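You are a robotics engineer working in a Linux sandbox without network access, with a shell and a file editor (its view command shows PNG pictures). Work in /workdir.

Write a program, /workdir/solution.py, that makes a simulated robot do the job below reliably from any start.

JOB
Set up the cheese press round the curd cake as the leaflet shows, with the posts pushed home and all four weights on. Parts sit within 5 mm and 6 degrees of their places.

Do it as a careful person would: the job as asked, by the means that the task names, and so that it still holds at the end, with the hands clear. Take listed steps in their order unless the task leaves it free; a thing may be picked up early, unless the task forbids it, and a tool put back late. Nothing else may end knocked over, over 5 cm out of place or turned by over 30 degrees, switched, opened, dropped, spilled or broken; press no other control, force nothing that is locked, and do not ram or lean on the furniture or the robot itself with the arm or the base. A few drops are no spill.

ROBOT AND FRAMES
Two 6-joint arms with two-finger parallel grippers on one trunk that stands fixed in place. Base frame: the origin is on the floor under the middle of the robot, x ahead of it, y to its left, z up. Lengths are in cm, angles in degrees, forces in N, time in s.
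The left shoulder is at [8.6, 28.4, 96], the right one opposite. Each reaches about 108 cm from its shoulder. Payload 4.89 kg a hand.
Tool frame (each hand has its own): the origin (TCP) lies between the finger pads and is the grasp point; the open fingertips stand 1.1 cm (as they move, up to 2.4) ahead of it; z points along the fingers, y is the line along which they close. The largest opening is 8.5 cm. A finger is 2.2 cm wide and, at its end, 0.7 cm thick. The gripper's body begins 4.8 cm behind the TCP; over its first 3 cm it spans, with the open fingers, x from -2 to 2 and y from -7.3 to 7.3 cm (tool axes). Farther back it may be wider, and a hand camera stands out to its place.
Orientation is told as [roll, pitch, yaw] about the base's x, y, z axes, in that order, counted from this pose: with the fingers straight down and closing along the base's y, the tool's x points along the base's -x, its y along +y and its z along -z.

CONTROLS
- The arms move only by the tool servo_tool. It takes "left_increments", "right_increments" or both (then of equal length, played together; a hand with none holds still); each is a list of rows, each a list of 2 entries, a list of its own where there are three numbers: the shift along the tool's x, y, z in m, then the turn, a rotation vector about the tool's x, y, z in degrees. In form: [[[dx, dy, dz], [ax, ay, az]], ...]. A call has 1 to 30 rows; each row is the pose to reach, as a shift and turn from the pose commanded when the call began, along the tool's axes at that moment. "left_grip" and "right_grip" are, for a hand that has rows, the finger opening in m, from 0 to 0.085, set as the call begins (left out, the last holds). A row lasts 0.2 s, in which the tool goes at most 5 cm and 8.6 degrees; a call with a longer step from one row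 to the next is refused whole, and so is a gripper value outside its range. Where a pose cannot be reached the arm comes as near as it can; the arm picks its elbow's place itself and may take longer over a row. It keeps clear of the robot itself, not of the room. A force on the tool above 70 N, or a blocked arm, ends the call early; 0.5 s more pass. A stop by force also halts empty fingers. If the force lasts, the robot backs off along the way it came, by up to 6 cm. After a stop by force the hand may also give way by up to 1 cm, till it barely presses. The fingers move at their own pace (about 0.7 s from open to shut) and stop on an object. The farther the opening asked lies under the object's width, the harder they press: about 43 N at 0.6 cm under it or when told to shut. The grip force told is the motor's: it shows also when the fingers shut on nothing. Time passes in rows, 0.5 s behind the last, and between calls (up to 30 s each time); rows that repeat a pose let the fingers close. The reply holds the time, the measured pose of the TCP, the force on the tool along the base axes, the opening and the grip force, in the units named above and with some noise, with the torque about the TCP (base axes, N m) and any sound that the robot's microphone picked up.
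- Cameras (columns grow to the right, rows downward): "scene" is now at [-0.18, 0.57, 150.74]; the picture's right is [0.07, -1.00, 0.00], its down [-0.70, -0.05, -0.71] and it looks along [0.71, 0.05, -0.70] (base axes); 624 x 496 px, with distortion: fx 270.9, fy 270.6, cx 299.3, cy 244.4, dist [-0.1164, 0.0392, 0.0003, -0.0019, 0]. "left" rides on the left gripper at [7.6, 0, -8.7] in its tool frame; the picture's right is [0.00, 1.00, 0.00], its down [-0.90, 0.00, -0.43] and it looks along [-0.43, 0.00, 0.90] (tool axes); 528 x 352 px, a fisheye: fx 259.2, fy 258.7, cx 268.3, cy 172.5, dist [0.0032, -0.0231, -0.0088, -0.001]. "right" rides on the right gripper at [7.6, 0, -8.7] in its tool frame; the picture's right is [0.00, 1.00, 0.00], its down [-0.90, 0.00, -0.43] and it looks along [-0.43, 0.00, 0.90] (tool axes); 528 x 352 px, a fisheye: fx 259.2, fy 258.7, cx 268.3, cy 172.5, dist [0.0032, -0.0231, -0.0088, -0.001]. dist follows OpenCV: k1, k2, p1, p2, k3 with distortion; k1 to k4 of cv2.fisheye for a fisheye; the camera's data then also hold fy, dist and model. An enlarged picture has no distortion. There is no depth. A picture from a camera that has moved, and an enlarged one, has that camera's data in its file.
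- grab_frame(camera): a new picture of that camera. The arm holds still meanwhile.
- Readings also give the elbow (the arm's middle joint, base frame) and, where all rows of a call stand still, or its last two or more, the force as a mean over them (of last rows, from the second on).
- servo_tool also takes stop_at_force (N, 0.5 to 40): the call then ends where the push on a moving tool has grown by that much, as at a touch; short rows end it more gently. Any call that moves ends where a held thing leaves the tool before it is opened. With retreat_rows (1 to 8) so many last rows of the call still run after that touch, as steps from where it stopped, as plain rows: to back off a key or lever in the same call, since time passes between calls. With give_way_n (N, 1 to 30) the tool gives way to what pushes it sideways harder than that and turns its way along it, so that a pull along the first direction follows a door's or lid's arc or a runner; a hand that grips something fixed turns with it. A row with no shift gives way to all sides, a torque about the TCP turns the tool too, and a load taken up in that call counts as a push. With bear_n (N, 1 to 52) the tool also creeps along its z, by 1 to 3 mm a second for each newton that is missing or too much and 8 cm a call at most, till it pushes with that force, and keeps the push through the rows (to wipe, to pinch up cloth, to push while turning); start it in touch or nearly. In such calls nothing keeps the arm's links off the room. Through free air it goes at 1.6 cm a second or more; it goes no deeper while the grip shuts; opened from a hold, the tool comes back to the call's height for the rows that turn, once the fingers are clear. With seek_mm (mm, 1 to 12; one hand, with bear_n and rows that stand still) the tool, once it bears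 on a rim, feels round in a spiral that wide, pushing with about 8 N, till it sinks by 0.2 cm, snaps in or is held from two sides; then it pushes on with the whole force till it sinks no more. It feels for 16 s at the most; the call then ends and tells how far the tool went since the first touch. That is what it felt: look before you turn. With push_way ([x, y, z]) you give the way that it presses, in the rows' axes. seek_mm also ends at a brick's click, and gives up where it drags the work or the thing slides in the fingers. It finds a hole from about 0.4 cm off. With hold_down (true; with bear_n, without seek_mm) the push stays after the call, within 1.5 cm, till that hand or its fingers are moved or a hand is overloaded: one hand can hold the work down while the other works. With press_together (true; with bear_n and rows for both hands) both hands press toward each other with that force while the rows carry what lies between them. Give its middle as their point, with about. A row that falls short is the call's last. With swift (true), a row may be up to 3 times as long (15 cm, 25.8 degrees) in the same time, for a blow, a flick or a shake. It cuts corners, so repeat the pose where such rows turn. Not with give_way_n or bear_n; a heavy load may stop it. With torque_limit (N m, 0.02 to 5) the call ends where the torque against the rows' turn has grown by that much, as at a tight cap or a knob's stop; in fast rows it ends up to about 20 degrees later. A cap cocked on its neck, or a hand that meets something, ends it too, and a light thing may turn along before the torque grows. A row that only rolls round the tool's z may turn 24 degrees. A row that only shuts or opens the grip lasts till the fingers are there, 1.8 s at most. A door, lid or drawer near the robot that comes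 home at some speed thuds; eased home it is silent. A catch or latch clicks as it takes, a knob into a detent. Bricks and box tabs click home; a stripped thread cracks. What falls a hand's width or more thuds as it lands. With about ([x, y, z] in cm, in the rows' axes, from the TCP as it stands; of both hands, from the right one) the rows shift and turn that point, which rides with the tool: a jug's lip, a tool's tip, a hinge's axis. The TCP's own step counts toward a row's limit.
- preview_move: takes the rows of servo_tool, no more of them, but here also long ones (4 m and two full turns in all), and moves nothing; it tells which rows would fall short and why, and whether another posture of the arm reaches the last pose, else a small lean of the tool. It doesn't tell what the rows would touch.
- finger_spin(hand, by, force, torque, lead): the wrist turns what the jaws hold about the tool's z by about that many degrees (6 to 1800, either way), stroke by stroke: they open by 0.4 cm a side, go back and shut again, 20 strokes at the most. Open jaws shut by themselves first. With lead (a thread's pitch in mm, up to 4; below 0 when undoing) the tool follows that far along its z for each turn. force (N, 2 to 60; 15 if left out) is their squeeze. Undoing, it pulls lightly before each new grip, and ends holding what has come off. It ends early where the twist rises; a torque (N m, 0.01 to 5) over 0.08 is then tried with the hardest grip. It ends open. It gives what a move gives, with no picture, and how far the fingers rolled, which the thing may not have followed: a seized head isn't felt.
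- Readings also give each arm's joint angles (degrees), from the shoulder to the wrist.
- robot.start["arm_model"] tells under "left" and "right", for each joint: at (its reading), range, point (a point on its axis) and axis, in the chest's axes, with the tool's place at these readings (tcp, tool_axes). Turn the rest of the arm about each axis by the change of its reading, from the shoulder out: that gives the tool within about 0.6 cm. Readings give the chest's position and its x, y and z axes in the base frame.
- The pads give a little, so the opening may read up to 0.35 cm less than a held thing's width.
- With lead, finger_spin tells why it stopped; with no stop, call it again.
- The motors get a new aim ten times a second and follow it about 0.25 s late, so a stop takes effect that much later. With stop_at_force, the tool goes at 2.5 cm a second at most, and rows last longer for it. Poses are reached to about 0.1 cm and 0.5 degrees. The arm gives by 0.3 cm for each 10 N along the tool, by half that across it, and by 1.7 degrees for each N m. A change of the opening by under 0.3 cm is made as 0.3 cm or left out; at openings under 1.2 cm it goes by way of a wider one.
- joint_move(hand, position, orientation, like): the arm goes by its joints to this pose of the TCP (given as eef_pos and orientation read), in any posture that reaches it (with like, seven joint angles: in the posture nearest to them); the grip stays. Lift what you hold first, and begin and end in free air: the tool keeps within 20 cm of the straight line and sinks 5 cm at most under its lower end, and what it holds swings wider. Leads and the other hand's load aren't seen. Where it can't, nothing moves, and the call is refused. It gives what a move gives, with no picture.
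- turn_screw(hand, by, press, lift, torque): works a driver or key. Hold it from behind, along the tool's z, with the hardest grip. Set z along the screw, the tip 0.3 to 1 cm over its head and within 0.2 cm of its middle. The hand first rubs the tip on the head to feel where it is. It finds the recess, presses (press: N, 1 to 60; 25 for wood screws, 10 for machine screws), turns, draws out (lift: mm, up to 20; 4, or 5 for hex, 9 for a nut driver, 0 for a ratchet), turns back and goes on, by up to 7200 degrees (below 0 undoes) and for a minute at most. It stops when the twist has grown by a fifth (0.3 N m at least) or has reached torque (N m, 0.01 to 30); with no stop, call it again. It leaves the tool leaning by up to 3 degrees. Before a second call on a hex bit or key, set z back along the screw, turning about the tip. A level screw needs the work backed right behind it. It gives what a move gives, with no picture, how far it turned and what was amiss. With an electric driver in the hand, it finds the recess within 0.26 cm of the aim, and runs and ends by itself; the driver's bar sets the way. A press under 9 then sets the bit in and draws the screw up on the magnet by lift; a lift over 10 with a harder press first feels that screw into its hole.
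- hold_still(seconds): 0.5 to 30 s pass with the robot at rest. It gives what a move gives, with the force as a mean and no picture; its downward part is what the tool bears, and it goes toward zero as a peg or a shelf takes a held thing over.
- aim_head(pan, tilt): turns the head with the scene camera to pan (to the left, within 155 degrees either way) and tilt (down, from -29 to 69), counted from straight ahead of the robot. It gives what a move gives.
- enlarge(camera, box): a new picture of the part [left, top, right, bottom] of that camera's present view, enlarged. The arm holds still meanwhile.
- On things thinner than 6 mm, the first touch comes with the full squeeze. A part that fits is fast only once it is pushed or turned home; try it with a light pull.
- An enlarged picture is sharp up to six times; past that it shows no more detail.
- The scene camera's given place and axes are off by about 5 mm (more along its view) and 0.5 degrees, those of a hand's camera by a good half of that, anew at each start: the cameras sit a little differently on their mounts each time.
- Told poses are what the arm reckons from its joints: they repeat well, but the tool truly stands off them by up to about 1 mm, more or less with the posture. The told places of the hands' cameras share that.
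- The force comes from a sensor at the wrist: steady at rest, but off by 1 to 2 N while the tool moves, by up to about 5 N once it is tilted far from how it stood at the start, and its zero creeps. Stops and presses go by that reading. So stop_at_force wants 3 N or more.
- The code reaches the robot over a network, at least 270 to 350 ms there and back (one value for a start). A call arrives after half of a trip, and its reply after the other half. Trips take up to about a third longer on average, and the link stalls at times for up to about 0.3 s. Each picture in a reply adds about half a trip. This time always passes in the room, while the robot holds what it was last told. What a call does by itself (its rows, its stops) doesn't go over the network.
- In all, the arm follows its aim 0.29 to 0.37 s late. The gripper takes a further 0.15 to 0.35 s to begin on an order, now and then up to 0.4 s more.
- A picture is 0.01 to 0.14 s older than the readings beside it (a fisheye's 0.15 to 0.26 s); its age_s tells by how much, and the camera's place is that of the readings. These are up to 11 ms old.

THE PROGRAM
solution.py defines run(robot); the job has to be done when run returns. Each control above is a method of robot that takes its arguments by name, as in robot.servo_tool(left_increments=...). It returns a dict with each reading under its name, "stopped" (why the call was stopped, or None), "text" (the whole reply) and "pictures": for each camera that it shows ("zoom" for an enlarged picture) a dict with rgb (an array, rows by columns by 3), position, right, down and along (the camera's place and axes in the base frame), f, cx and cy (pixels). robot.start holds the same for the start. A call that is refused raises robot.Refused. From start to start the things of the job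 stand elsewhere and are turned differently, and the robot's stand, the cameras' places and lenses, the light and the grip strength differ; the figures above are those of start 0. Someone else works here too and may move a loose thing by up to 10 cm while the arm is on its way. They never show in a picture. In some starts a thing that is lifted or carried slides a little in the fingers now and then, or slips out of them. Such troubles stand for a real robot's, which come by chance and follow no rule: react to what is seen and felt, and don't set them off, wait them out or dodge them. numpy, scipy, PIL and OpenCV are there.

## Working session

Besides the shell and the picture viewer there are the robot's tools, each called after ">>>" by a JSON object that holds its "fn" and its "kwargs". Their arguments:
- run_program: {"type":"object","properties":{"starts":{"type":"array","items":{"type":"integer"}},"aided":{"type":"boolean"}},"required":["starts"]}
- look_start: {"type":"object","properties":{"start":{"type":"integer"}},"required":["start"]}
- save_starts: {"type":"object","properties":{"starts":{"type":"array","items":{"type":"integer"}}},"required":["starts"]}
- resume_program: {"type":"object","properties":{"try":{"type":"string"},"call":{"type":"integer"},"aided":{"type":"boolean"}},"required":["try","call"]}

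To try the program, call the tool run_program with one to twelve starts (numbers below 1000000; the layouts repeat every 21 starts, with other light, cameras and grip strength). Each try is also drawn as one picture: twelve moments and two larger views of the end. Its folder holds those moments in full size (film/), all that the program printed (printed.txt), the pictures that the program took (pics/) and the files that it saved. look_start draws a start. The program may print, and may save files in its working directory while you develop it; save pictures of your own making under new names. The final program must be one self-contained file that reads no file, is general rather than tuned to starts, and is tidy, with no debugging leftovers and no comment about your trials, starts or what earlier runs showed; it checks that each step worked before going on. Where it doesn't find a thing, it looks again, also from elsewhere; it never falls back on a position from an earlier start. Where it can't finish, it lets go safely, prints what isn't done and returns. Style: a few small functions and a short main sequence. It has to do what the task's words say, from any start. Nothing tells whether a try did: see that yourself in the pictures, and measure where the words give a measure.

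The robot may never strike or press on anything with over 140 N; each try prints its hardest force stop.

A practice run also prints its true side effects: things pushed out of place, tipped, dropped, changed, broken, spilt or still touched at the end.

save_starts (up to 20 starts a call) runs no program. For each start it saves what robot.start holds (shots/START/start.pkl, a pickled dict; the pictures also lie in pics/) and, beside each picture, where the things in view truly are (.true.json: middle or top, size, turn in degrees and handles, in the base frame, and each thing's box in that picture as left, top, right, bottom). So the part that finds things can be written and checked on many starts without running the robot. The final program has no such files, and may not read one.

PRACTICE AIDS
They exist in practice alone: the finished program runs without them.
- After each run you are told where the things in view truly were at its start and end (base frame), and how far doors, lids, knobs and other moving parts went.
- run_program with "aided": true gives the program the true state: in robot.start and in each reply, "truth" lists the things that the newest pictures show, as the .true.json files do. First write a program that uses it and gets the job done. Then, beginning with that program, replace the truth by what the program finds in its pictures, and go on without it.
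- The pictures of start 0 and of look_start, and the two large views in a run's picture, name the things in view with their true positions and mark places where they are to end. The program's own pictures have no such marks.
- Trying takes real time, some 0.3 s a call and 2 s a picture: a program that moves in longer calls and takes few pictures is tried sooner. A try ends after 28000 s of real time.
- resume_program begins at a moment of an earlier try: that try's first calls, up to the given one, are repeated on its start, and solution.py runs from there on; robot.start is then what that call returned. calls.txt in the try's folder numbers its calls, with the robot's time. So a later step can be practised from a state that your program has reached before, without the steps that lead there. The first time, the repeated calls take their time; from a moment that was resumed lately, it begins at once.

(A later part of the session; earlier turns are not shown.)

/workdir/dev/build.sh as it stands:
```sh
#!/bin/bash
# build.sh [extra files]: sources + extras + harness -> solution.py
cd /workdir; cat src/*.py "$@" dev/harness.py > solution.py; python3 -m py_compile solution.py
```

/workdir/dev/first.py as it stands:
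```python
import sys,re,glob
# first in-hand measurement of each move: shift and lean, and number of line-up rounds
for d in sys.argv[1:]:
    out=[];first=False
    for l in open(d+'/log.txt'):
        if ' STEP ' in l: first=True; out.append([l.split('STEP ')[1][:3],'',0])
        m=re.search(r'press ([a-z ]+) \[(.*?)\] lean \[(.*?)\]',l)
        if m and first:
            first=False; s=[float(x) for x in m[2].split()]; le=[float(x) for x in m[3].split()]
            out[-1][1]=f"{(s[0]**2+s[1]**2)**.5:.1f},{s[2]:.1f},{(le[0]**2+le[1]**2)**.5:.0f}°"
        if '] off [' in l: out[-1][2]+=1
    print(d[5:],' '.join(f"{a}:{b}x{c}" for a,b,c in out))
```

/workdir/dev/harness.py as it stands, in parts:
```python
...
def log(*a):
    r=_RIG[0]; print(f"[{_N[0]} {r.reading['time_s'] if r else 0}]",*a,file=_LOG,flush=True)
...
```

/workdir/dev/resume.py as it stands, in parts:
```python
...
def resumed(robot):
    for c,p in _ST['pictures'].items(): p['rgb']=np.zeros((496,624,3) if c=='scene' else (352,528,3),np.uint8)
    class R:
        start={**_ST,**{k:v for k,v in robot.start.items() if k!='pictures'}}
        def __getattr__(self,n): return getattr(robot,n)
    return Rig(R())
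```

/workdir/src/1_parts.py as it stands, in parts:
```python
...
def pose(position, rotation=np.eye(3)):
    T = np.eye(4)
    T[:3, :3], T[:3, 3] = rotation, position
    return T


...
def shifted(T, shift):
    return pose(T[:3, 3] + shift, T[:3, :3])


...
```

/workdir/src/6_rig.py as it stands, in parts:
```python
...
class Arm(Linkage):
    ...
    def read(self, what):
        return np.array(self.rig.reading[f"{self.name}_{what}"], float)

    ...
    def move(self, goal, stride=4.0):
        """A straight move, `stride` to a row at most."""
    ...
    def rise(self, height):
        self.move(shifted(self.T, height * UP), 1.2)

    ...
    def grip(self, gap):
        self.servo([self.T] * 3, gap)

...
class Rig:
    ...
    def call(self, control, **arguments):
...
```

```bash
cd /workdir && cat > dev/lg.sh <<'EOF'
#!/bin/bash
# lg.sh RUN START from to : compact log between two call numbers
awk -v a=$3 -v b=$4 '{n=substr($1,2)+0} n>=a&&n<=b' /workdir/runs/$(printf %03d $1)_start$2/log.txt | grep -v '   look' | sed -E "s/the force on the tool changed.*/force/; s/; the commanded pose.*//; s/np.float64//; s/\((left|right) hand\)//; s/(0\.0[0-9]{3})[0-9]+/\1/; s/ +/ /g; s/'(left|right)_grip'/g/; s/stop_at_force/saf/" | cut -c1-${5:-170}
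EOF
chmod +x dev/lg.sh; python3 dev/first.py runs/016*; grep -h "STEP curd\|STEP mould\|TROUBLE" runs/016_start0/log.txt | cut -c1-100; grep -h "STEP curd\|STEP mould\|TROUBLE" runs/016_start10/log.txt | cut -c1-100
```

```text
016_start0 pan:x0 pan:0.2,0.2,2°x2 cur:0.1,-0.1,0°x2 cur:0.6,0.3,11°x2 mou:0.0,-0.5,2°x2 fol:x0 fol:0.0,-0.0,0°x2 blo:0.1,0.1,0°x3 pos:0.1,-0.1,0°x4 pos:0.1,0.0,1°x2 pos:0.1,-0.0,0°x2 pos:0.1,-0.1,0°x2 boa:0.1,0.0,1°x2 lar:0.0,0.0,0°x2 lar:0.0,0.1,0°x2 sma:0.1,0.1,0°x2 sma:0.0,-0.0,0°x2
016_start10 pan:0.1,0.3,3°x2 cur:0.1,-0.0,0°x2 mou:0.0,0.1,1°x3 fol:0.0,0.0,0°x2 blo:0.1,0.1,0°x3 pos:0.0,-0.1,0°x4 pos:0.1,-0.0,1°x4 pos:0.0,-0.1,0°x4 pos:0.1,-0.0,0°x4 boa:x0 boa:0.1,0.1,0°x2 lar:0.1,-0.1,0°x3 lar:0.1,0.1,0°x2 sma:0.0,0.1,0°x2 sma:0.1,0.1,0°x2
016_start14 pan:0.2,0.2,1°x2 cur:0.1,-0.1,0°x2 mou:0.2,-0.0,1°x2 fol:0.1,0.0,0°x2 blo:0.1,0.0,0°x3 pos:0.1,0.0,0°x4 pos:0.1,0.0,0°x2 pos:0.1,0.1,0°x4 pos:0.1,-0.0,0°x2 boa:0.1,-0.0,1°x2 lar:0.1,0.1,0°x2 lar:0.1,0.1,0°x2 sma:0.0,0.1,0°x2 sma:0.1,0.1,0°x2
016_start15 pan:0.2,0.3,3°x2 cur:0.1,-0.1,0°x2 mou:0.1,0.1,1°x2 fol:0.0,-0.0,0°x2 blo:0.1,0.2,0°x2 pos:0.1,0.0,0°x2 pos:0.1,0.0,0°x2 pos:0.0,0.0,1°x3 pos:0.1,-0.0,0°x2 boa:0.1,0.1,0°x3 lar:0.0,0.1,0°x2 lar:0.1,0.0,0°x3 sma:0.0,0.1,0°x3 sma:0.1,0.1,0°x3
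016_start17 pan:0.1,0.2,2°x2 cur:0.1,-0.1,0°x2 mou:0.1,0.1,0°x2 fol:0.1,0.1,0°x2 blo:x0 blo:x0 blo:x0 blo:x0 blo:x0 blo:x0
016_start19 pan:0.3,0.2,1°x2 cur:x0 cur:0.3,-0.1,0°x2 mou:0.0,0.1,1°x3 fol:0.0,0.0,0°x2 blo:0.1,0.1,0°x2 pos:0.0,0.0,0°x2 pos:0.2,0.1,1°x7 pos:0.1,0.2,0°x4 pos:0.1,-0.0,0°x2 pos:0.1,0.0,1°x4 boa:0.0,0.0,0°x2 lar:0.0,0.1,0°x2 lar:0.1,0.1,0°x2 sma:0.1,0.1,0°x2 sma:0.1,0.1,0°x3
016_start4 pan:x0 pan:0.2,0.3,1°x2 cur:0.1,-0.1,0°x3 mou:0.1,0.1,0°x2 fol:0.1,0.1,0°x2 blo:0.1,0.1,0°x2 pos:0.2,-0.1,0°x3 pos:0.1,-0.0,0°x3 pos:0.1,-0.0,0°x12 pos:0.0,-0.0,0°x2
016_start7 pan:0.2,0.0,1°x2 cur:0.3,-0.1,0°x2 mou:0.0,0.1,0°x4 fol:0.2,0.1,0°x3 blo:0.0,0.1,0°x2 pos:0.2,0.1,0°x8 pos:0.2,0.1,1°x2 pos:0.2,0.0,0°x2 pos:0.2,0.1,0°x4 pos:0.2,-0.0,0°x2 boa:0.0,0.1,0°x2 lar:0.1,0.1,0°x2 lar:0.0,0.1,0°x2 sma:0.0,0.1,0°x2 sma:0.1,0.1,0°x2
[45 168.0] TROUBLE the pan is not where it was seen
[98 274.0] STEP curd left 39 
[127 327.8] TROUBLE the curd does not sit in its place
[142 348.5] STEP curd right 39 
[185 440.8] STEP mould left 39 
[236 560.1] TROUBLE the follower has left the hand
[103 324.8] STEP curd left 39 
[174 507.7] STEP mould left 39 
[695 1802.7] TROUBLE the right arm did not get to its goal: stopped in row 8 (right hand): the held 
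```

```bash
cd /workdir && dev/lg.sh 16 0 102 127 230; echo; dev/lg.sh 16 10 107 130 200
```

```text
[102 289.0] . l 8 [96.67, 37.55, 84.84] [0.6, 39.2, -101.4] F [-0.3, 0.3, -0.5] gap 7.32 0.1 
[103 289.0] close_look curd [0.06 0.03 0.01] curd ev81 err[-0.03 -0. -0.06] near []
[104 290.9] . l 2 [96.79, 37.56, 85.01] [0.7, 39.2, -101.3] F [-0.4, 1.2, -0.4] gap 7.32 0.0 
[105 295.5] . l 18 [96.74, 37.52, 78.02] [0.7, 39.2, -101.8] F [-0.1, 0.5, -0.1] gap 7.32 0.1 {'saf': 6} 
[106 295.5] close_look curd [-0.04 -0. 0.02] curd ev68 err[-0.06 -0. -0.04] near []
[107 297.4] . l 2 [96.77, 37.51, 77.94] [0.2, 38.6, -101.7] F [0.0, 0.6, -0.6] gap 7.32 0.0 
[108 299.4] . l 3 [96.78, 37.51, 77.95] [0.2, 38.6, -101.7] F [-0.14, 0.54, -0.62] gap 5.92 0.0 {g: (0.059)} 
[109 301.1] . l 3 [96.78, 37.51, 77.95] [0.2, 38.6, -101.7] F [-0.14, 0.59, -0.63] gap 5.64 0.1 {g: (0.0556)} 
[110 302.6] . l 3 [96.78, 37.49, 77.98] [0.2, 38.6, -101.6] F [-0.16, 0.41, -0.21] gap 5.24 0.9 {g: (0.0523)} 
[111 304.6] . l 3 [96.77, 37.5, 77.98] [0.2, 38.5, -101.6] F [-0.2, 0.58, -0.3] gap 4.96 1.4 {g: (0.0490)} ['stopped in row 3 : the held thing left the tool
[112 306.6] . l 3 [96.76, 37.49, 78.02] [0.2, 38.5, -101.6] F [-0.51, 0.68, -0.2] gap 4.52 3.0 {g: (0.0457)} 
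[113 309.4] . l 9 [96.75, 37.5, 85.01] [0.2, 38.5, -101.6] F [-0.6, 0.6, -2.2] gap 4.52 3.4 
[114 313.2] . l 14 [85.45, 7.44, 85.12] [0.1, 39.0, -150.3] F [-0.7, 1.2, -1.9] gap 4.52 3.3 
[117 313.2] press curd [ 0.05 0.02 -0.13] lean [-0.22 0.02] [(0.98, 53), (1.0, 56)] curd ev88 err[ 0.02 -0.04 -0.05] guide [ 0.01 -0. -0. ] base 0.96 
[117 313.2] off [0.09 0.03 1.09] 0.3202478626099782
[118 316.9] . l 2 [85.35, 7.42, 84.04] [-0.2, 38.5, -151.0] F [0.1, 0.9, -1.7] gap 4.52 3.5 
[121 316.9] press curd [ 0.03 0. -0.02] lean [0.33 0.06] [(0.94, 53), (1.0, 55)] curd ev88 err[ 0.04 -0.06 -0.05] guide [-0. -0. 0.] base 0.96 
[121 316.9] off [-0.02 0.01 -0.02] 0.43893345297669917
[122 323.1] . l 15 [85.35, 7.44, 81.95] [-0.1, 38.5, -150.9] F [-0.3, 0.3, 1.4] gap 4.52 3.6 {'saf': 4} 
[122 323.1] lowered [-0.02 0.03 -0.01]
[123 325.0] . l 3 [85.36, 7.37, 81.83] [-0.2, 38.6, -150.9] F [-0.19, 0.55, -0.16] gap 6.64 0.1 {g: 0.066} 
[124 327.8] . l 9 [85.34, 7.39, 88.77] [-0.2, 38.6, -150.9] F [-0.1, 0.5, -0.8] gap 6.64 0.1 
[127 327.8] press curd [ 0.56 0.45 -0.14] lean [-7.92 -7.24] [(0.95, 86), (0.72, 71)] curd ev84 err[ 0.24 0.19 -0.22] guide [0. 0. 0.] base 0.97 SEARCHED 0.66 0.77
[127 327.8] SEATED curd [ 0.54 0.47 -0.15] 10.8 0.77
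[127 327.8] TROUBLE the curd does not sit in its place

[107 342.5] . l 17 [83.11, 20.89, 85.62] [-0.6, 39.0, 143.9] F [1.9, -1.1, -1.1] gap 7.31 0.0 
[108 342.5] close_look curd [-0.02 -0.04 0. ] curd ev61 err[ 0.05 -0.03 0.03] near []
[109 344.5] . l 2 [83.12, 20.71, 85.72] [-0.6, 39.0, 143.9] F [2.3, -0.6, -1.5] gap 7.31 0.0 
[110 345.8] . l 2 [83.02, 20.63, 85.72] [-0.1, 39.3, 143.7] F [2.9, -0.6, -1.4] gap 7.31 0.0 
[111 350.3] . l 18 [83.02, 20.62, 78.75] [-0.1, 39.3, 143.7] F [2.4, -0.8, -0.9] gap 7.31 0.2 {'saf': 6} 
[112 350.3] close_look curd [ 0. -0.02 0. ] curd ev70 err[ 0.05 -0.05 0.04] near []
[113 353.0] . l 3 [83.01, 20.62, 78.76] [-0.1, 39.3, 143.7] F [2.47, -0.68, -1.08] gap 5.92 0.2 {g: (0.059)} 
[114 354.6] . l 3 [83.02, 20.63, 78.77] [-0.1, 39.3, 143.7] F [2.51, -0.51, -1.01] gap 5.64 0.3 {g: (0.0556)} 
[115 356.2] . l 3 [83.01, 20.63, 78.78] [-0.1, 39.3, 143.7] F [2.32, -0.53, -0.83] gap 5.27 1.1 {g: (0.0523)} 
[116 358.4] . l 3 [82.99, 20.65, 78.71] [-0.1, 39.4, 143.7] F [2.38, -0.71, -0.25] gap 5.0 1.0 {g: (0.0490)} ['stopped in row 3 : the held thing left the tool
[117 360.3] . l 3 [83.0, 20.65, 78.73] [-0.1, 39.4, 143.7] F [2.66, -1.18, -0.52] gap 4.62 1.7 {g: (0.0457)} ['stopped in row 3 : the held thing left the tool
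[118 362.2] . l 3 [83.0, 20.65, 78.76] [-0.1, 39.4, 143.7] F [2.54, -1.12, -0.28] gap 4.25 4.9 {g: (0.0424)} 
[119 365.0] . l 9 [83.0, 20.62, 85.7] [-0.1, 39.3, 143.7] F [2.4, -1.7, -2.6] gap 4.25 5.2 
[120 367.9] . l 10 [89.76, 3.62, 85.26] [-0.1, 39.3, 131.1] F [2.4, -0.4, -3.0] gap 4.25 4.7 
[123 367.9] press curd [ 0.05 -0.14 -0.01] lean [-0.27 -0.1 ] [(0.96, 52), (1.0, 75), (1.0, 61)] curd ev92 err[-0.08 -0.03 -0. ] guide [0.01 0. 0. ] base 0.97 
[123 367.9] off [ 0.07 -0.11 1.22] 0.31681517148459276
[124 371.4] . l 2 [89.66, 3.75, 84.06] [0.4, 38.9, 131.9] F [2.2, -1.3, -2.0] gap 4.25 4.6 
[125 372.7] . l 2 [89.75, 3.76, 84.04] [0.4, 39.6, 131.3] F [2.2, -1.5, -2.4] gap 4.25 4.5 
[126 374.1] . l 2 [89.68, 3.75, 84.0] [0.4, 38.9, 131.4] F [2.1, -1.5, -2.9] gap 4.25 4.0 
[129 374.1] press curd [ 0. -0.03 0.01] lean [ 0.28 -0.15] [(0.98, 52), (1.0, 75), (1.0, 62)] curd ev93 err[-0.07 -0.03 0.04] guide [ 0. -0. 0.01] base 0.97 
[129 374.1] off [-0.05 -0.01 -0.04] 0.3500121388768654
[130 380.1] . l 15 [89.78, 3.69, 81.96] [0.3, 39.0, 131.3] F [2.0, -1.5, 0.9] gap 4.25 4.7 {'saf': 4} 
[130 380.1] lowered [ 0.06 -0.08 0.02]
```

```bash
cd /workdir && cat > dev/curdtab.py <<'EOF'
import sys,re
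for d in sys.argv[1:]:
    L=open(d+'/log.txt').read().split('\n'); on=False; out=[]
    fmax=max(float(m[1]) for l in L for m in [re.search(r'gap [\d.]+ ([\d.]+)',l)] if m)
    for l in L:
        if ' STEP ' in l: on='STEP curd' in l; out+=['|'] if on else []
        m=re.search(r"gap ([\d.]+) ([\d.]+) \{'\w+_grip': (?:np.float64\()?([\d.]+)",l)
        if on and m and float(m[3])<.057: out.append(f"{m[1]}:{m[2]}"+('!' if 'left the tool' in l else ''))
    print(d[5:],fmax,' '.join(out))
EOF
python3 dev/curdtab.py runs/015* runs/016*; dev/lg.sh 16 19 76 98 150; cat runs/009_start1/printed.txt runs/010_start1/printed.txt | head; for r in 008 009 010; do grep -h "gap [345]" runs/${r}_start1/log.txt | sed -E 's/.*gap/gap/' | cut -c1-90 | head -12; echo; done
```

```text
015_start2 43.3 | 5.6:0.0 5.15:2.3 4.93:2.7
015_start3 41.3 | 5.63:0.1 5.28:1.3 4.76:3.7
015_start5 33.6 | 5.64:0.1 5.28:1.2 4.97:2.6 4.68:4.6
015_start6 30.4 | 5.64:0.1 5.28:0.7 4.92:1.6 4.68:4.3 | 5.64:0.1 5.28:1.0 4.92:1.9 4.68:4.1
016_start0 43.3 | 5.64:0.1 5.24:0.9 4.96:1.4! 4.52:3.0 | 5.6:0.0 5.28:0.0 4.92:0.6 4.68:1.3! 4.2:4.6
016_start10 30.5 | 5.64:0.3 5.27:1.1 5.0:1.0! 4.62:1.7! 4.25:4.9
016_start14 35.7 | 5.63:0.1 5.29:0.6 4.97:2.6 4.67:5.2
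016_start15 43.2 | 5.6:0.1 5.24:1.0 5.0:2.0 4.64:5.3
016_start17 27.6 | 5.64:0.0 5.29:1.0 4.91:2.0 4.67:4.2
016_start19 22.2 | 5.62:0.3 5.4:2.7! | 5.62:0.1 5.29:0.4! 5.33:0.3! 4.74:3.0!
016_start4 39.3 | 5.66:0.1 5.23:1.3 4.76:3.1
016_start7 30.3 | 5.63:0.1 5.28:1.9 4.99:2.0! 4.73:3.2
[76 241.5] . l 12 [76.63, 38.74, 104.98] [0.1, 29.6, 146.9] F [-0.4, -1.3, 0.5] gap 7.33 0.1 
[77 245.0] . l 12 [101.94, 33.81, 85.11] [-2.2, 39.4, 124.4] F [-0.8, -1.3, 1.1] gap 7.33 0.1 
[78 245.0] close_look curd [ 0.01 -0.05 -0.01] curd ev81 err[ 0.03 -0.02 0.14] near []
[79 250.3] . l 18 [102.01, 33.82, 78.14] [-2.2, 39.4, 124.4] F [-0.8, -1.3, 1.1] gap 7.33 0.2 {'saf': 6} 
[80 250.3] close_look curd [-0.02 -0.03 -0.01] curd ev65 err[ 0.01 -0.04 0.13] near []
[81 252.4] . l 2 [101.98, 33.73, 78.16] [-2.2, 39.4, 124.9] F [-0.8, -1.3, 1.1] gap 7.33 0.1 
[82 254.4] . l 3 [101.98, 33.74, 78.15] [-1.8, 39.8, 125.2] F [-0.66, -1.5, 1.25] gap 5.92 0.0 {g: (0.059)} 
[83 256.1] . l 3 [101.99, 33.75, 78.15] [-1.8, 39.8, 125.2] F [-0.44, -1.44, 1.36] gap 5.62 0.3 {g: (0.0556)} 
[84 258.5] . l 3 [101.92, 33.76, 78.09] [-2.2, 39.7, 124.8] F [-0.69, -1.36, 2.22] gap 5.4 2.7 {g: (0.0523)} ['stopped in row 3 : the held thing left 
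[85 261.4] . l 9 [101.93, 33.74, 85.05] [-2.2, 39.7, 124.8] F [-0.4, -1.2, -0.3] gap 5.29 1.3 
[86 264.6] . l 11 [97.22, 12.5, 88.34] [-1.3, 39.1, 124.5] F [-0.5, -1.4, 0.7] gap 5.25 0.1 
[87 267.5] . l 9 [93.2, -4.62, 85.26] [-0.1, 38.9, 128.6] F [-0.6, -1.5, 0.9] gap 5.25 0.0 
[87 267.5] TROUBLE the curd has left the hand
[93 276.0] . l 23 [43.91, 47.91, 111.98] [0.1, 0.1, 179.5] F [0.0, -0.6, -0.7] gap 5.25 0.0 
[94 278.2] . l 3 [43.91, 47.9, 111.99] [0.1, 0.0, 179.5] F [-0.03, -0.45, -0.61] gap 8.51 0.2 {g: 0.085} 
[95 283.5] . l 21 [44.0, 48.04, 112.01] [0.0, -0.1, 48.0] F [-0.1, -0.3, -0.7] gap 8.51 0.0 
[96 288.7] . l 21 [44.02, 48.03, 112.0] [-0.1, -0.1, -83.5] F [0.2, -0.2, -0.4] gap 8.51 0.1 
[97 291.9] . l 11 [44.05, 48.05, 111.98] [-0.1, -45.0, -46.7] F [-0.6, -1.8, 1.6] gap 8.51 0.1 
[98 293.6] . r 3 [44.02, -48.02, 112.0] [0.2, -44.6, 40.8] F [-0.97, 0.64, -0.36] gap 8.51 0.1 {g: 0.085} 
gap 5.84 0.1 {'left_grip': 0.057999999999999996} 
gap 5.53 0.4 {'left_grip': 0.055} 
gap 5.2 1.7 {'left_grip': 0.052000000000000005} 
gap 5.08 3.7 {'left_grip': 0.049} ['stopped in row 5 (left hand): the held thing left the 
gap 4.91 1.4  
gap 5.01 2.8  

gap 4.97 2.2 {'left_grip': 0.048} 
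gap 4.97 2.1 {'left_grip': 0.048} 
gap 4.91 2.3  
gap 4.91 1.9  
gap 4.91 2.2  
gap 4.91 2.4  
gap 4.68 4.4 {'left_grip': 0.045} 
gap 4.68 4.9 {'left_grip': 0.045} 
gap 4.68 4.6  
gap 4.68 3.6  
gap 4.68 4.3  
gap 4.68 4.0  

gap 3.0 0.1 {'left_grip': 0.03} 
gap 3.0 0.0  
```

```bash
cd /workdir && cat > dev/e3.py <<'EOF'
def run(robot):
    rig=resumed(robot); arm=rig.arms[0]
    def size():
        r=rig.call('grab_frame',camera='left')
        return [t['size'] for t in r['truth'] if 'cake' in t['name']]
    def rd(r): return f"{r['left_finger_gap']}:{r['left_gripper_force']}"+('!' if r['stopped'] else '')
    def rows(gap,n=1,dz=0):
        t=rig.reading['time_s']
        r=rig.call('servo_tool',left_increments=[[[0,0,dz],[0,0,0]]]*n,left_grip=gap/100); return rd(r)+f"({r['time_s']-t:.1f})"
    def peek(n): return ' '.join(rd(rig.call('grab_frame',camera='left')) for _ in range(n))
    print(size())
    for k in range(4):
        rows(5.9)
        print(rows(5.2,1,1e-4*(-1)**k),peek(4),size())
    for k in range(4):
        rows(5.9)
        print(rows(4.9,1,1e-4*(-1)**k),peek(4),size())
    rows(7); print(size())
EOF
dev/build.sh dev/resume.py dev/e3.py
```

```text
(no output)
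```

>>> {"fn": "resume_program", "kwargs": {"try": "016_start10", "call": 112, "aided": true}}

```text
start 10: the program ran to its end; ended at 355 s after 4 calls; force stops 0; side effects: press curd is still touched; picture: runs/017_start10/film.png
truly, at the start (base frame, cm): press base middle [90.1, 3.2, 76.0], turned -54.0 degrees; whey pan middle [67.9, 21.9, 75.0], turned 94.0 degrees; curd cake middle [83.4, 20.4, 77.2], turned -141.0 degrees; cheese mould middle [68.3, 40.6, 77.7], turned 46.0 degrees; follower middle [71.5, -5.1, 75.8], turned -83.0 degrees; pusher block middle [66.3, 11.4, 76.5], turned -149.0 degrees; top board middle [90.1, -23.8, 80.1], turned -94.0 degrees; large weight middle [75.6, -21.5, 75.4], turned -108.0 degrees; large weight middle [73.9, -33.1, 75.4], turned -95.0 degrees; small weight middle [66.1, -33.2, 75.0], turned 10.0 degrees; small weight middle [71.2, -48.0, 75.0], turned -26.0 degrees; press post middle [85.8, 40.5, 84.4], turned -109.0 degrees; press post middle [91.5, 38.6, 84.4], turned -109.0 degrees; press post middle [83.8, 34.8, 84.4], turned -109.0 degrees; press post middle [89.5, 32.9, 84.4], turned -109.0 degrees; post rack middle [87.7, 36.7, 76.2], turned -109.0 degrees
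truly, at the end (base frame, cm): press base middle [90.1, 3.2, 76.0], turned -54.0 degrees; whey pan middle [90.1, 3.2, 78.2], turned 76.0 degrees; curd cake middle [83.4, 20.3, 77.2], turned -141.0 degrees; cheese mould middle [68.3, 40.6, 77.7], turned 46.0 degrees; follower middle [71.5, -5.1, 75.8], turned -83.0 degrees; pusher block middle [66.3, 11.4, 76.5], turned -149.0 degrees; top board middle [90.1, -23.8, 80.1], turned -94.0 degrees; large weight middle [75.6, -21.5, 75.4], turned -108.0 degrees; large weight middle [73.9, -33.1, 75.4], turned -95.0 degrees; small weight middle [66.1, -33.2, 75.0], turned 10.0 degrees; small weight middle [71.2, -48.0, 75.0], turned -26.0 degrees; press post middle [85.8, 40.5, 84.4], turned -109.0 degrees; press post middle [91.5, 38.6, 84.4], turned -109.0 degrees; press post middle [83.8, 34.8, 84.4], turned -109.0 degrees; press post middle [89.5, 32.9, 84.4], turned -109.0 degrees; curd saucer middle [86.6, 22.1, 74.3], turned -85.0 degrees
[[5.6, 5.6, 5.0]]
 return ' '.join(rd(rig.call('grab_frame',camera='left')) for _ in range(n))
                        ~~~~~~~~^^^^^^^^^^^^^^^^^^^^^^^^^^^^^^^^^^^^^^^^^^^^^^^^^^^^^^^^^^^^
  File "solution.py", line 1239, in <genexpr>
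    def peek(n): return ' '.join(rd(rig.call('grab_frame',camera='left')) for _ in range(n))
                                 ~~^^^^^^^^^^^^^^^^^^^^^^^^^^^^^^^^^^^^^^
  File "solution.py", line 1235, in rd
    def rd(r): return f"{r['left_finger_gap']}:{r['left_gripper_force']}"+('!' if r['stopped'] else '')
                         ~^^^^^^^^^^^^^^^^^^^
KeyError: 'left_finger_gap'
```

```bash
cd /workdir && sed -i "s/rd(rig.call('grab_frame',camera='left')) for/rd(rig.call('hold_still',seconds=.5)) for/" dev/e3.py && dev/build.sh dev/resume.py dev/e3.py
```

```text
(no output)
```

>>> {"fn": "resume_program", "kwargs": {"try": "016_start10", "call": 112, "aided": true}}

```text
start 10: the program ran to its end; ended at 426 s after 59 calls; force stops 0; side effects: none; picture: runs/018_start10/film.png
truly, at the start (base frame, cm): press base middle [90.1, 3.2, 76.0], turned -54.0 degrees; whey pan middle [67.9, 21.9, 75.0], turned 94.0 degrees; curd cake middle [83.4, 20.4, 77.2], turned -141.0 degrees; cheese mould middle [68.3, 40.6, 77.7], turned 46.0 degrees; follower middle [71.5, -5.1, 75.8], turned -83.0 degrees; pusher block middle [66.3, 11.4, 76.5], turned -149.0 degrees; top board middle [90.1, -23.8, 80.1], turned -94.0 degrees; large weight middle [75.6, -21.5, 75.4], turned -108.0 degrees; large weight middle [73.9, -33.1, 75.4], turned -95.0 degrees; small weight middle [66.1, -33.2, 75.0], turned 10.0 degrees; small weight middle [71.2, -48.0, 75.0], turned -26.0 degrees; press post middle [85.8, 40.5, 84.4], turned -109.0 degrees; press post middle [91.5, 38.6, 84.4], turned -109.0 degrees; press post middle [83.8, 34.8, 84.4], turned -109.0 degrees; press post middle [89.5, 32.9, 84.4], turned -109.0 degrees; post rack middle [87.7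, 36.7, 76.2], turned -109.0 degrees
truly, at the end (base frame, cm): press base middle [90.1, 3.2, 76.0], turned -54.0 degrees; whey pan middle [90.1, 3.2, 78.2], turned 76.0 degrees; curd cake middle [83.6, 20.1, 77.2], turned -138.0 degrees; cheese mould middle [68.3, 40.6, 77.7], turned 46.0 degrees; follower middle [71.5, -5.1, 75.8], turned -83.0 degrees; pusher block middle [66.3, 11.4, 76.5], turned -149.0 degrees; top board middle [90.1, -23.8, 80.1], turned -94.0 degrees; large weight middle [75.6, -21.5, 75.4], turned -108.0 degrees; large weight middle [73.9, -33.1, 75.4], turned -95.0 degrees; small weight middle [66.1, -33.2, 75.0], turned 10.0 degrees; small weight middle [71.2, -48.0, 75.0], turned -26.0 degrees; press post middle [85.8, 40.5, 84.4], turned -109.0 degrees; press post middle [91.5, 38.6, 84.4], turned -109.0 degrees; press post middle [83.8, 34.8, 84.4], turned -109.0 degrees; press post middle [89.5, 32.9, 84.4], turned -109.0 degrees; curd saucer middle [86.6, 22.1, 74.3], turned -85.0 degrees
[[5.6, 5.6, 5.0]]
5.13:2.2(1.8) 5.13:1.5 5.13:1.5 5.13:1.3 5.13:0.9 [[5.6, 5.6, 5.0]]
5.27:1.3(1.4) 5.24:1.0 5.24:1.3 5.24:1.3 5.24:0.9 [[5.6, 5.6, 5.0]]
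5.2:1.2(1.6) 5.2:1.0 5.2:0.6 5.2:1.3 5.2:0.9 [[5.6, 5.6, 5.0]]
5.24:1.6(1.5) 5.24:0.6 5.24:1.6 5.24:0.6 5.24:1.0 [[5.6, 5.6, 5.0]]
5.92:0.1!(2.4) 4.96:1.8 4.96:2.0 4.96:2.0 4.96:1.8 [[5.6, 5.6, 5.0]]
4.96:3.0(1.5) 4.96:2.4 4.96:2.3 4.96:2.0 4.96:2.8 [[5.6, 5.6, 5.0]]
5.0:0.5!(2.5) 5.0:1.7 5.0:1.1 5.0:1.0 5.0:1.2 [[5.6, 5.6, 5.0]]
4.93:1.5(1.5) 4.93:1.0 4.93:1.2 4.93:1.4 4.93:1.3 [[5.6, 5.6, 5.0]]
[[5.6, 5.6, 5.0]]
```

```bash
cd /workdir && cat > dev/e3.py <<'EOF'
def run(robot):
    rig=resumed(robot); arm=rig.arms[0]
    def rd(r): return f"{r['left_finger_gap']}:{r['left_gripper_force']}"+('!' if r['stopped'] else '')
    def rows(gap,n=1,dz=0):
        t=rig.reading['time_s']
        r=rig.call('servo_tool',left_increments=[[[0,0,dz],[0,0,0]]]*n,left_grip=gap/100); return rd(r)+f"({r['time_s']-t:.1f})"
    def peek(n):
        rs=[rig.call('hold_still',seconds=.5) for _ in range(n)]
        return f"{rs[0]['left_finger_gap']}>{rs[-1]['left_finger_gap']}:{np.mean([r['left_gripper_force'] for r in rs]):.1f}"
    out=[]
    for k in range(24):
        rows(6.2,1,-1e-3); peek(1)
        out.append(rows(4.85,1,1e-3)+peek(3))
    print(' '.join(out))
    rows(7)
EOF
dev/build.sh dev/resume.py dev/e3.py
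```

```text
(no output)
```

>>> {"fn": "resume_program", "kwargs": {"try": "016_start10", "call": 112}}

```text
start 10: the program ran to its end; ended at 565 s after 145 calls; force stops 0; side effects: none; picture: runs/019_start10/film.png
truly, at the start (base frame, cm): press base middle [90.1, 3.2, 76.0], turned -54.0 degrees; whey pan middle [67.9, 21.9, 75.0], turned 94.0 degrees; curd cake middle [83.4, 20.4, 77.2], turned -141.0 degrees; cheese mould middle [68.3, 40.6, 77.7], turned 46.0 degrees; follower middle [71.5, -5.1, 75.8], turned -83.0 degrees; pusher block middle [66.3, 11.4, 76.5], turned -149.0 degrees; top board middle [90.1, -23.8, 80.1], turned -94.0 degrees; large weight middle [75.6, -21.5, 75.4], turned -108.0 degrees; large weight middle [73.9, -33.1, 75.4], turned -95.0 degrees; small weight middle [66.1, -33.2, 75.0], turned 10.0 degrees; small weight middle [71.2, -48.0, 75.0], turned -26.0 degrees; press post middle [85.8, 40.5, 84.4], turned -109.0 degrees; press post middle [91.5, 38.6, 84.4], turned -109.0 degrees; press post middle [83.8, 34.8, 84.4], turned -109.0 degrees; press post middle [89.5, 32.9, 84.4], turned -109.0 degrees; post rack middle [87.7, 36.7, 76.2], turned -109.0 degrees
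truly, at the end (base frame, cm): press base middle [90.1, 3.2, 76.0], turned -54.0 degrees; whey pan middle [90.1, 3.2, 78.2], turned 76.0 degrees; curd cake middle [84.2, 19.6, 77.2], turned -137.0 degrees; cheese mould middle [68.3, 40.6, 77.7], turned 46.0 degrees; follower middle [71.5, -5.1, 75.8], turned -83.0 degrees; pusher block middle [66.3, 11.4, 76.5], turned -149.0 degrees; top board middle [90.1, -23.8, 80.1], turned -94.0 degrees; large weight middle [75.6, -21.5, 75.4], turned -108.0 degrees; large weight middle [73.9, -33.1, 75.4], turned -95.0 degrees; small weight middle [66.1, -33.2, 75.0], turned 10.0 degrees; small weight middle [71.2, -48.0, 75.0], turned -26.0 degrees; press post middle [85.8, 40.5, 84.4], turned -109.0 degrees; press post middle [91.5, 38.6, 84.4], turned -109.0 degrees; press post middle [89.5, 32.9, 84.4], turned -109.0 degrees; curd saucer middle [86.6, 22.1, 74.3], turned -84.0 degrees; post rack middle [87.7, 36.7, 76.2], turned -109.0 degrees
4.93:2.7(1.8)4.93>4.93:2.8 5.0:0.5(1.8)4.96>4.96:1.0 4.93:1.4(1.7)4.93>4.93:1.4 4.83:2.0(1.7)4.83>4.83:1.7 4.79:1.4(1.8)4.79>4.79:1.8 4.73:2.1(1.8)4.73>4.73:2.4 4.93:2.6(1.7)4.9>4.9:1.5 4.93:1.5(1.7)4.96>4.93:1.8 4.76:1.8(1.7)4.76>4.76:1.8 4.9:0.7(1.8)4.9>4.9:1.1 4.83:1.5(1.7)4.83>4.83:1.5 4.9:1.4(1.7)4.9>4.9:1.4 4.79:1.9(1.8)4.79>4.79:1.8 4.9:1.5(1.7)4.83>4.83:1.6 4.93:0.9(1.7)4.9>4.9:1.1 4.79:1.6(1.8)4.79>4.79:1.4 4.79:1.5(1.7)4.79>4.79:1.6 4.59:0.1(1.7)4.9>4.9:1.1 4.22:9.7(1.8)4.93>4.93:0.5 4.79:1.3(1.8)4.79>4.79:1.5 4.62:0.2(1.7)4.9>4.9:1.3 4.79:1.8(1.7)4.79>4.79:1.5 4.79:1.4(1.8)4.79>4.79:1.3 4.79:1.5(1.7)4.79>4.79:1.3
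```

```bash
cd /workdir && cat > dev/e3.py <<'EOF'
def run(robot):
    rig=resumed(robot); arm=rig.arms[0]; T0=arm.T
    def z(): return [t['centre'][2] for t in rig.call('grab_frame',camera='left')['truth'] if 'cake' in t['name']]
    def rows(gap,dz): rig.call('servo_tool',left_increments=[[[0,0,dz],[0,0,0]]],left_grip=gap/100)
    def peek(n):
        rs=[rig.call('hold_still',seconds=.5) for _ in range(n)]
        return f"{rs[-1]['left_finger_gap']}:{np.mean([r['left_gripper_force'] for r in rs]):.1f}"
    for g in (5.35,5.3,5.25,5.2,5.15,5.1,5.0):
        rows(6.2,-1e-3); peek(1); rows(g,1e-3); a=peek(4); z0=z()
        try:
            arm.rise(1.5); z1=z(); T=arm.T
            for k in range(2): arm.move(shifted(T,[0,-5,0]),3); arm.move(T,3)
        except Trouble as t: z1='lost'
        print(g,a,z0,z1,z(),peek(3))
        try: arm.move(shifted(T0,[0,0,1.5]),3); arm.move(T0,1)
        except Trouble as t: arm.grip(7.3); arm.move(T0,1)
    out=[]
    for k in range(16):
        rows(6.2,-1e-3); peek(1); rows(4.7,1e-3); out.append(peek(3))
    print(*out)
    arm.grip(7.3)
EOF
dev/build.sh dev/resume.py dev/e3.py
```

```text
(no output)
```

>>> {"fn": "resume_program", "kwargs": {"try": "016_start0", "call": 107, "aided": true}}

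```text
start 0: the program ran to its end; ended at 618 s after 231 calls; force stops 0; side effects: press curd broken; press post is still touched; picture: runs/020_start0/film.png
truly, at the start (base frame, cm): press base middle [85.9, 7.6, 76.0], turned -91.0 degrees; whey pan middle [71.5, 29.2, 75.0], turned 86.0 degrees; curd cake middle [96.9, 38.0, 76.5], turned -106.0 degrees; cheese mould middle [104.2, 57.2, 77.7], turned 101.0 degrees; follower middle [66.3, 10.0, 75.8], turned 15.0 degrees; pusher block middle [72.1, 18.4, 76.5], turned 69.0 degrees; top board middle [91.0, -18.4, 80.1], turned -86.0 degrees; large weight middle [68.7, -14.9, 75.4], turned -170.0 degrees; large weight middle [80.0, -33.8, 75.4], turned 74.0 degrees; small weight middle [74.0, -0.1, 75.0], turned -96.0 degrees; small weight middle [65.4, -2.4, 75.0], turned 80.0 degrees; press post middle [77.6, 50.5, 84.4], turned -125.0 degrees; press post middle [82.5, 47.0, 84.4], turned -125.0 degrees; press post middle [74.1, 45.6, 84.4], turned -125.0 degrees; press post middle [79.0, 42.1, 84.4], turned -125.0 degrees
truly, at the end (base frame, cm): press base middle [85.9, 7.6, 76.0], turned -91.0 degrees; whey pan middle [85.9, 7.7, 78.2], turned 66.0 degrees; curd cake middle [96.7, 37.2, 76.5], turned -113.0 degrees; cheese mould middle [104.2, 57.2, 77.7], turned 101.0 degrees; follower middle [66.3, 10.0, 75.8], turned 15.0 degrees; pusher block middle [72.1, 18.4, 76.5], turned 69.0 degrees; top board middle [91.0, -18.4, 80.1], turned -86.0 degrees; large weight middle [68.7, -14.9, 75.4], turned -170.0 degrees; large weight middle [80.0, -33.8, 75.4], turned 74.0 degrees; small weight middle [74.0, -0.1, 75.0], turned -96.0 degrees; small weight middle [65.4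, -2.4, 75.0], turned 80.0 degrees; press post middle [77.6, 50.5, 84.4], turned -125.0 degrees; press post middle [82.5, 47.0, 84.4], turned -125.0 degrees; press post middle [74.1, 45.6, 84.4], turned -125.0 degrees; press post middle [79.0, 42.4, 84.4], turned -127.0 degrees; curd saucer middle [86.0, 27.0, 74.3], turned -90.0 degrees
5.35 5.36:0.9 [76.5] [76.5] [76.5] 5.36:0.8
5.3 5.16:1.0 [76.5] [77.4] [76.5] 5.16:1.4
5.25 5.2:1.0 [76.5] [77.5] [76.5] 5.2:1.1
5.2 5.2:0.7 [76.5] [77.2] [76.5] 5.2:0.8
5.15 5.16:1.3 [76.5] lost [77.3] 5.16:1.2
5.1 5.12:0.9 [76.5] lost [76.8] 5.12:0.6
5.0 5.08:1.1 [76.5] [77.2] [76.9] 5.08:1.2
4.56:4.3 4.56:4.2 4.68:3.5 4.72:1.1 4.64:2.1 4.64:1.8 4.64:1.7 4.76:1.2 4.68:1.5 4.72:1.4 4.76:1.2 4.8:1.0 4.72:1.3 4.68:1.6 4.72:1.6 4.76:1.5
```

```bash
cd /workdir; ls; wc -l src/*.py
```

```text
__pycache__
bak
dev
pics
runs
shots
solution.py
src
start0
truth.py
  188 src/1_parts.py
  158 src/2_view.py
  112 src/3_find.py
   88 src/4_arm.py
  149 src/5_plan.py
  158 src/6_rig.py
  153 src/7_bench.py
  216 src/8_job.py
 1222 total
```

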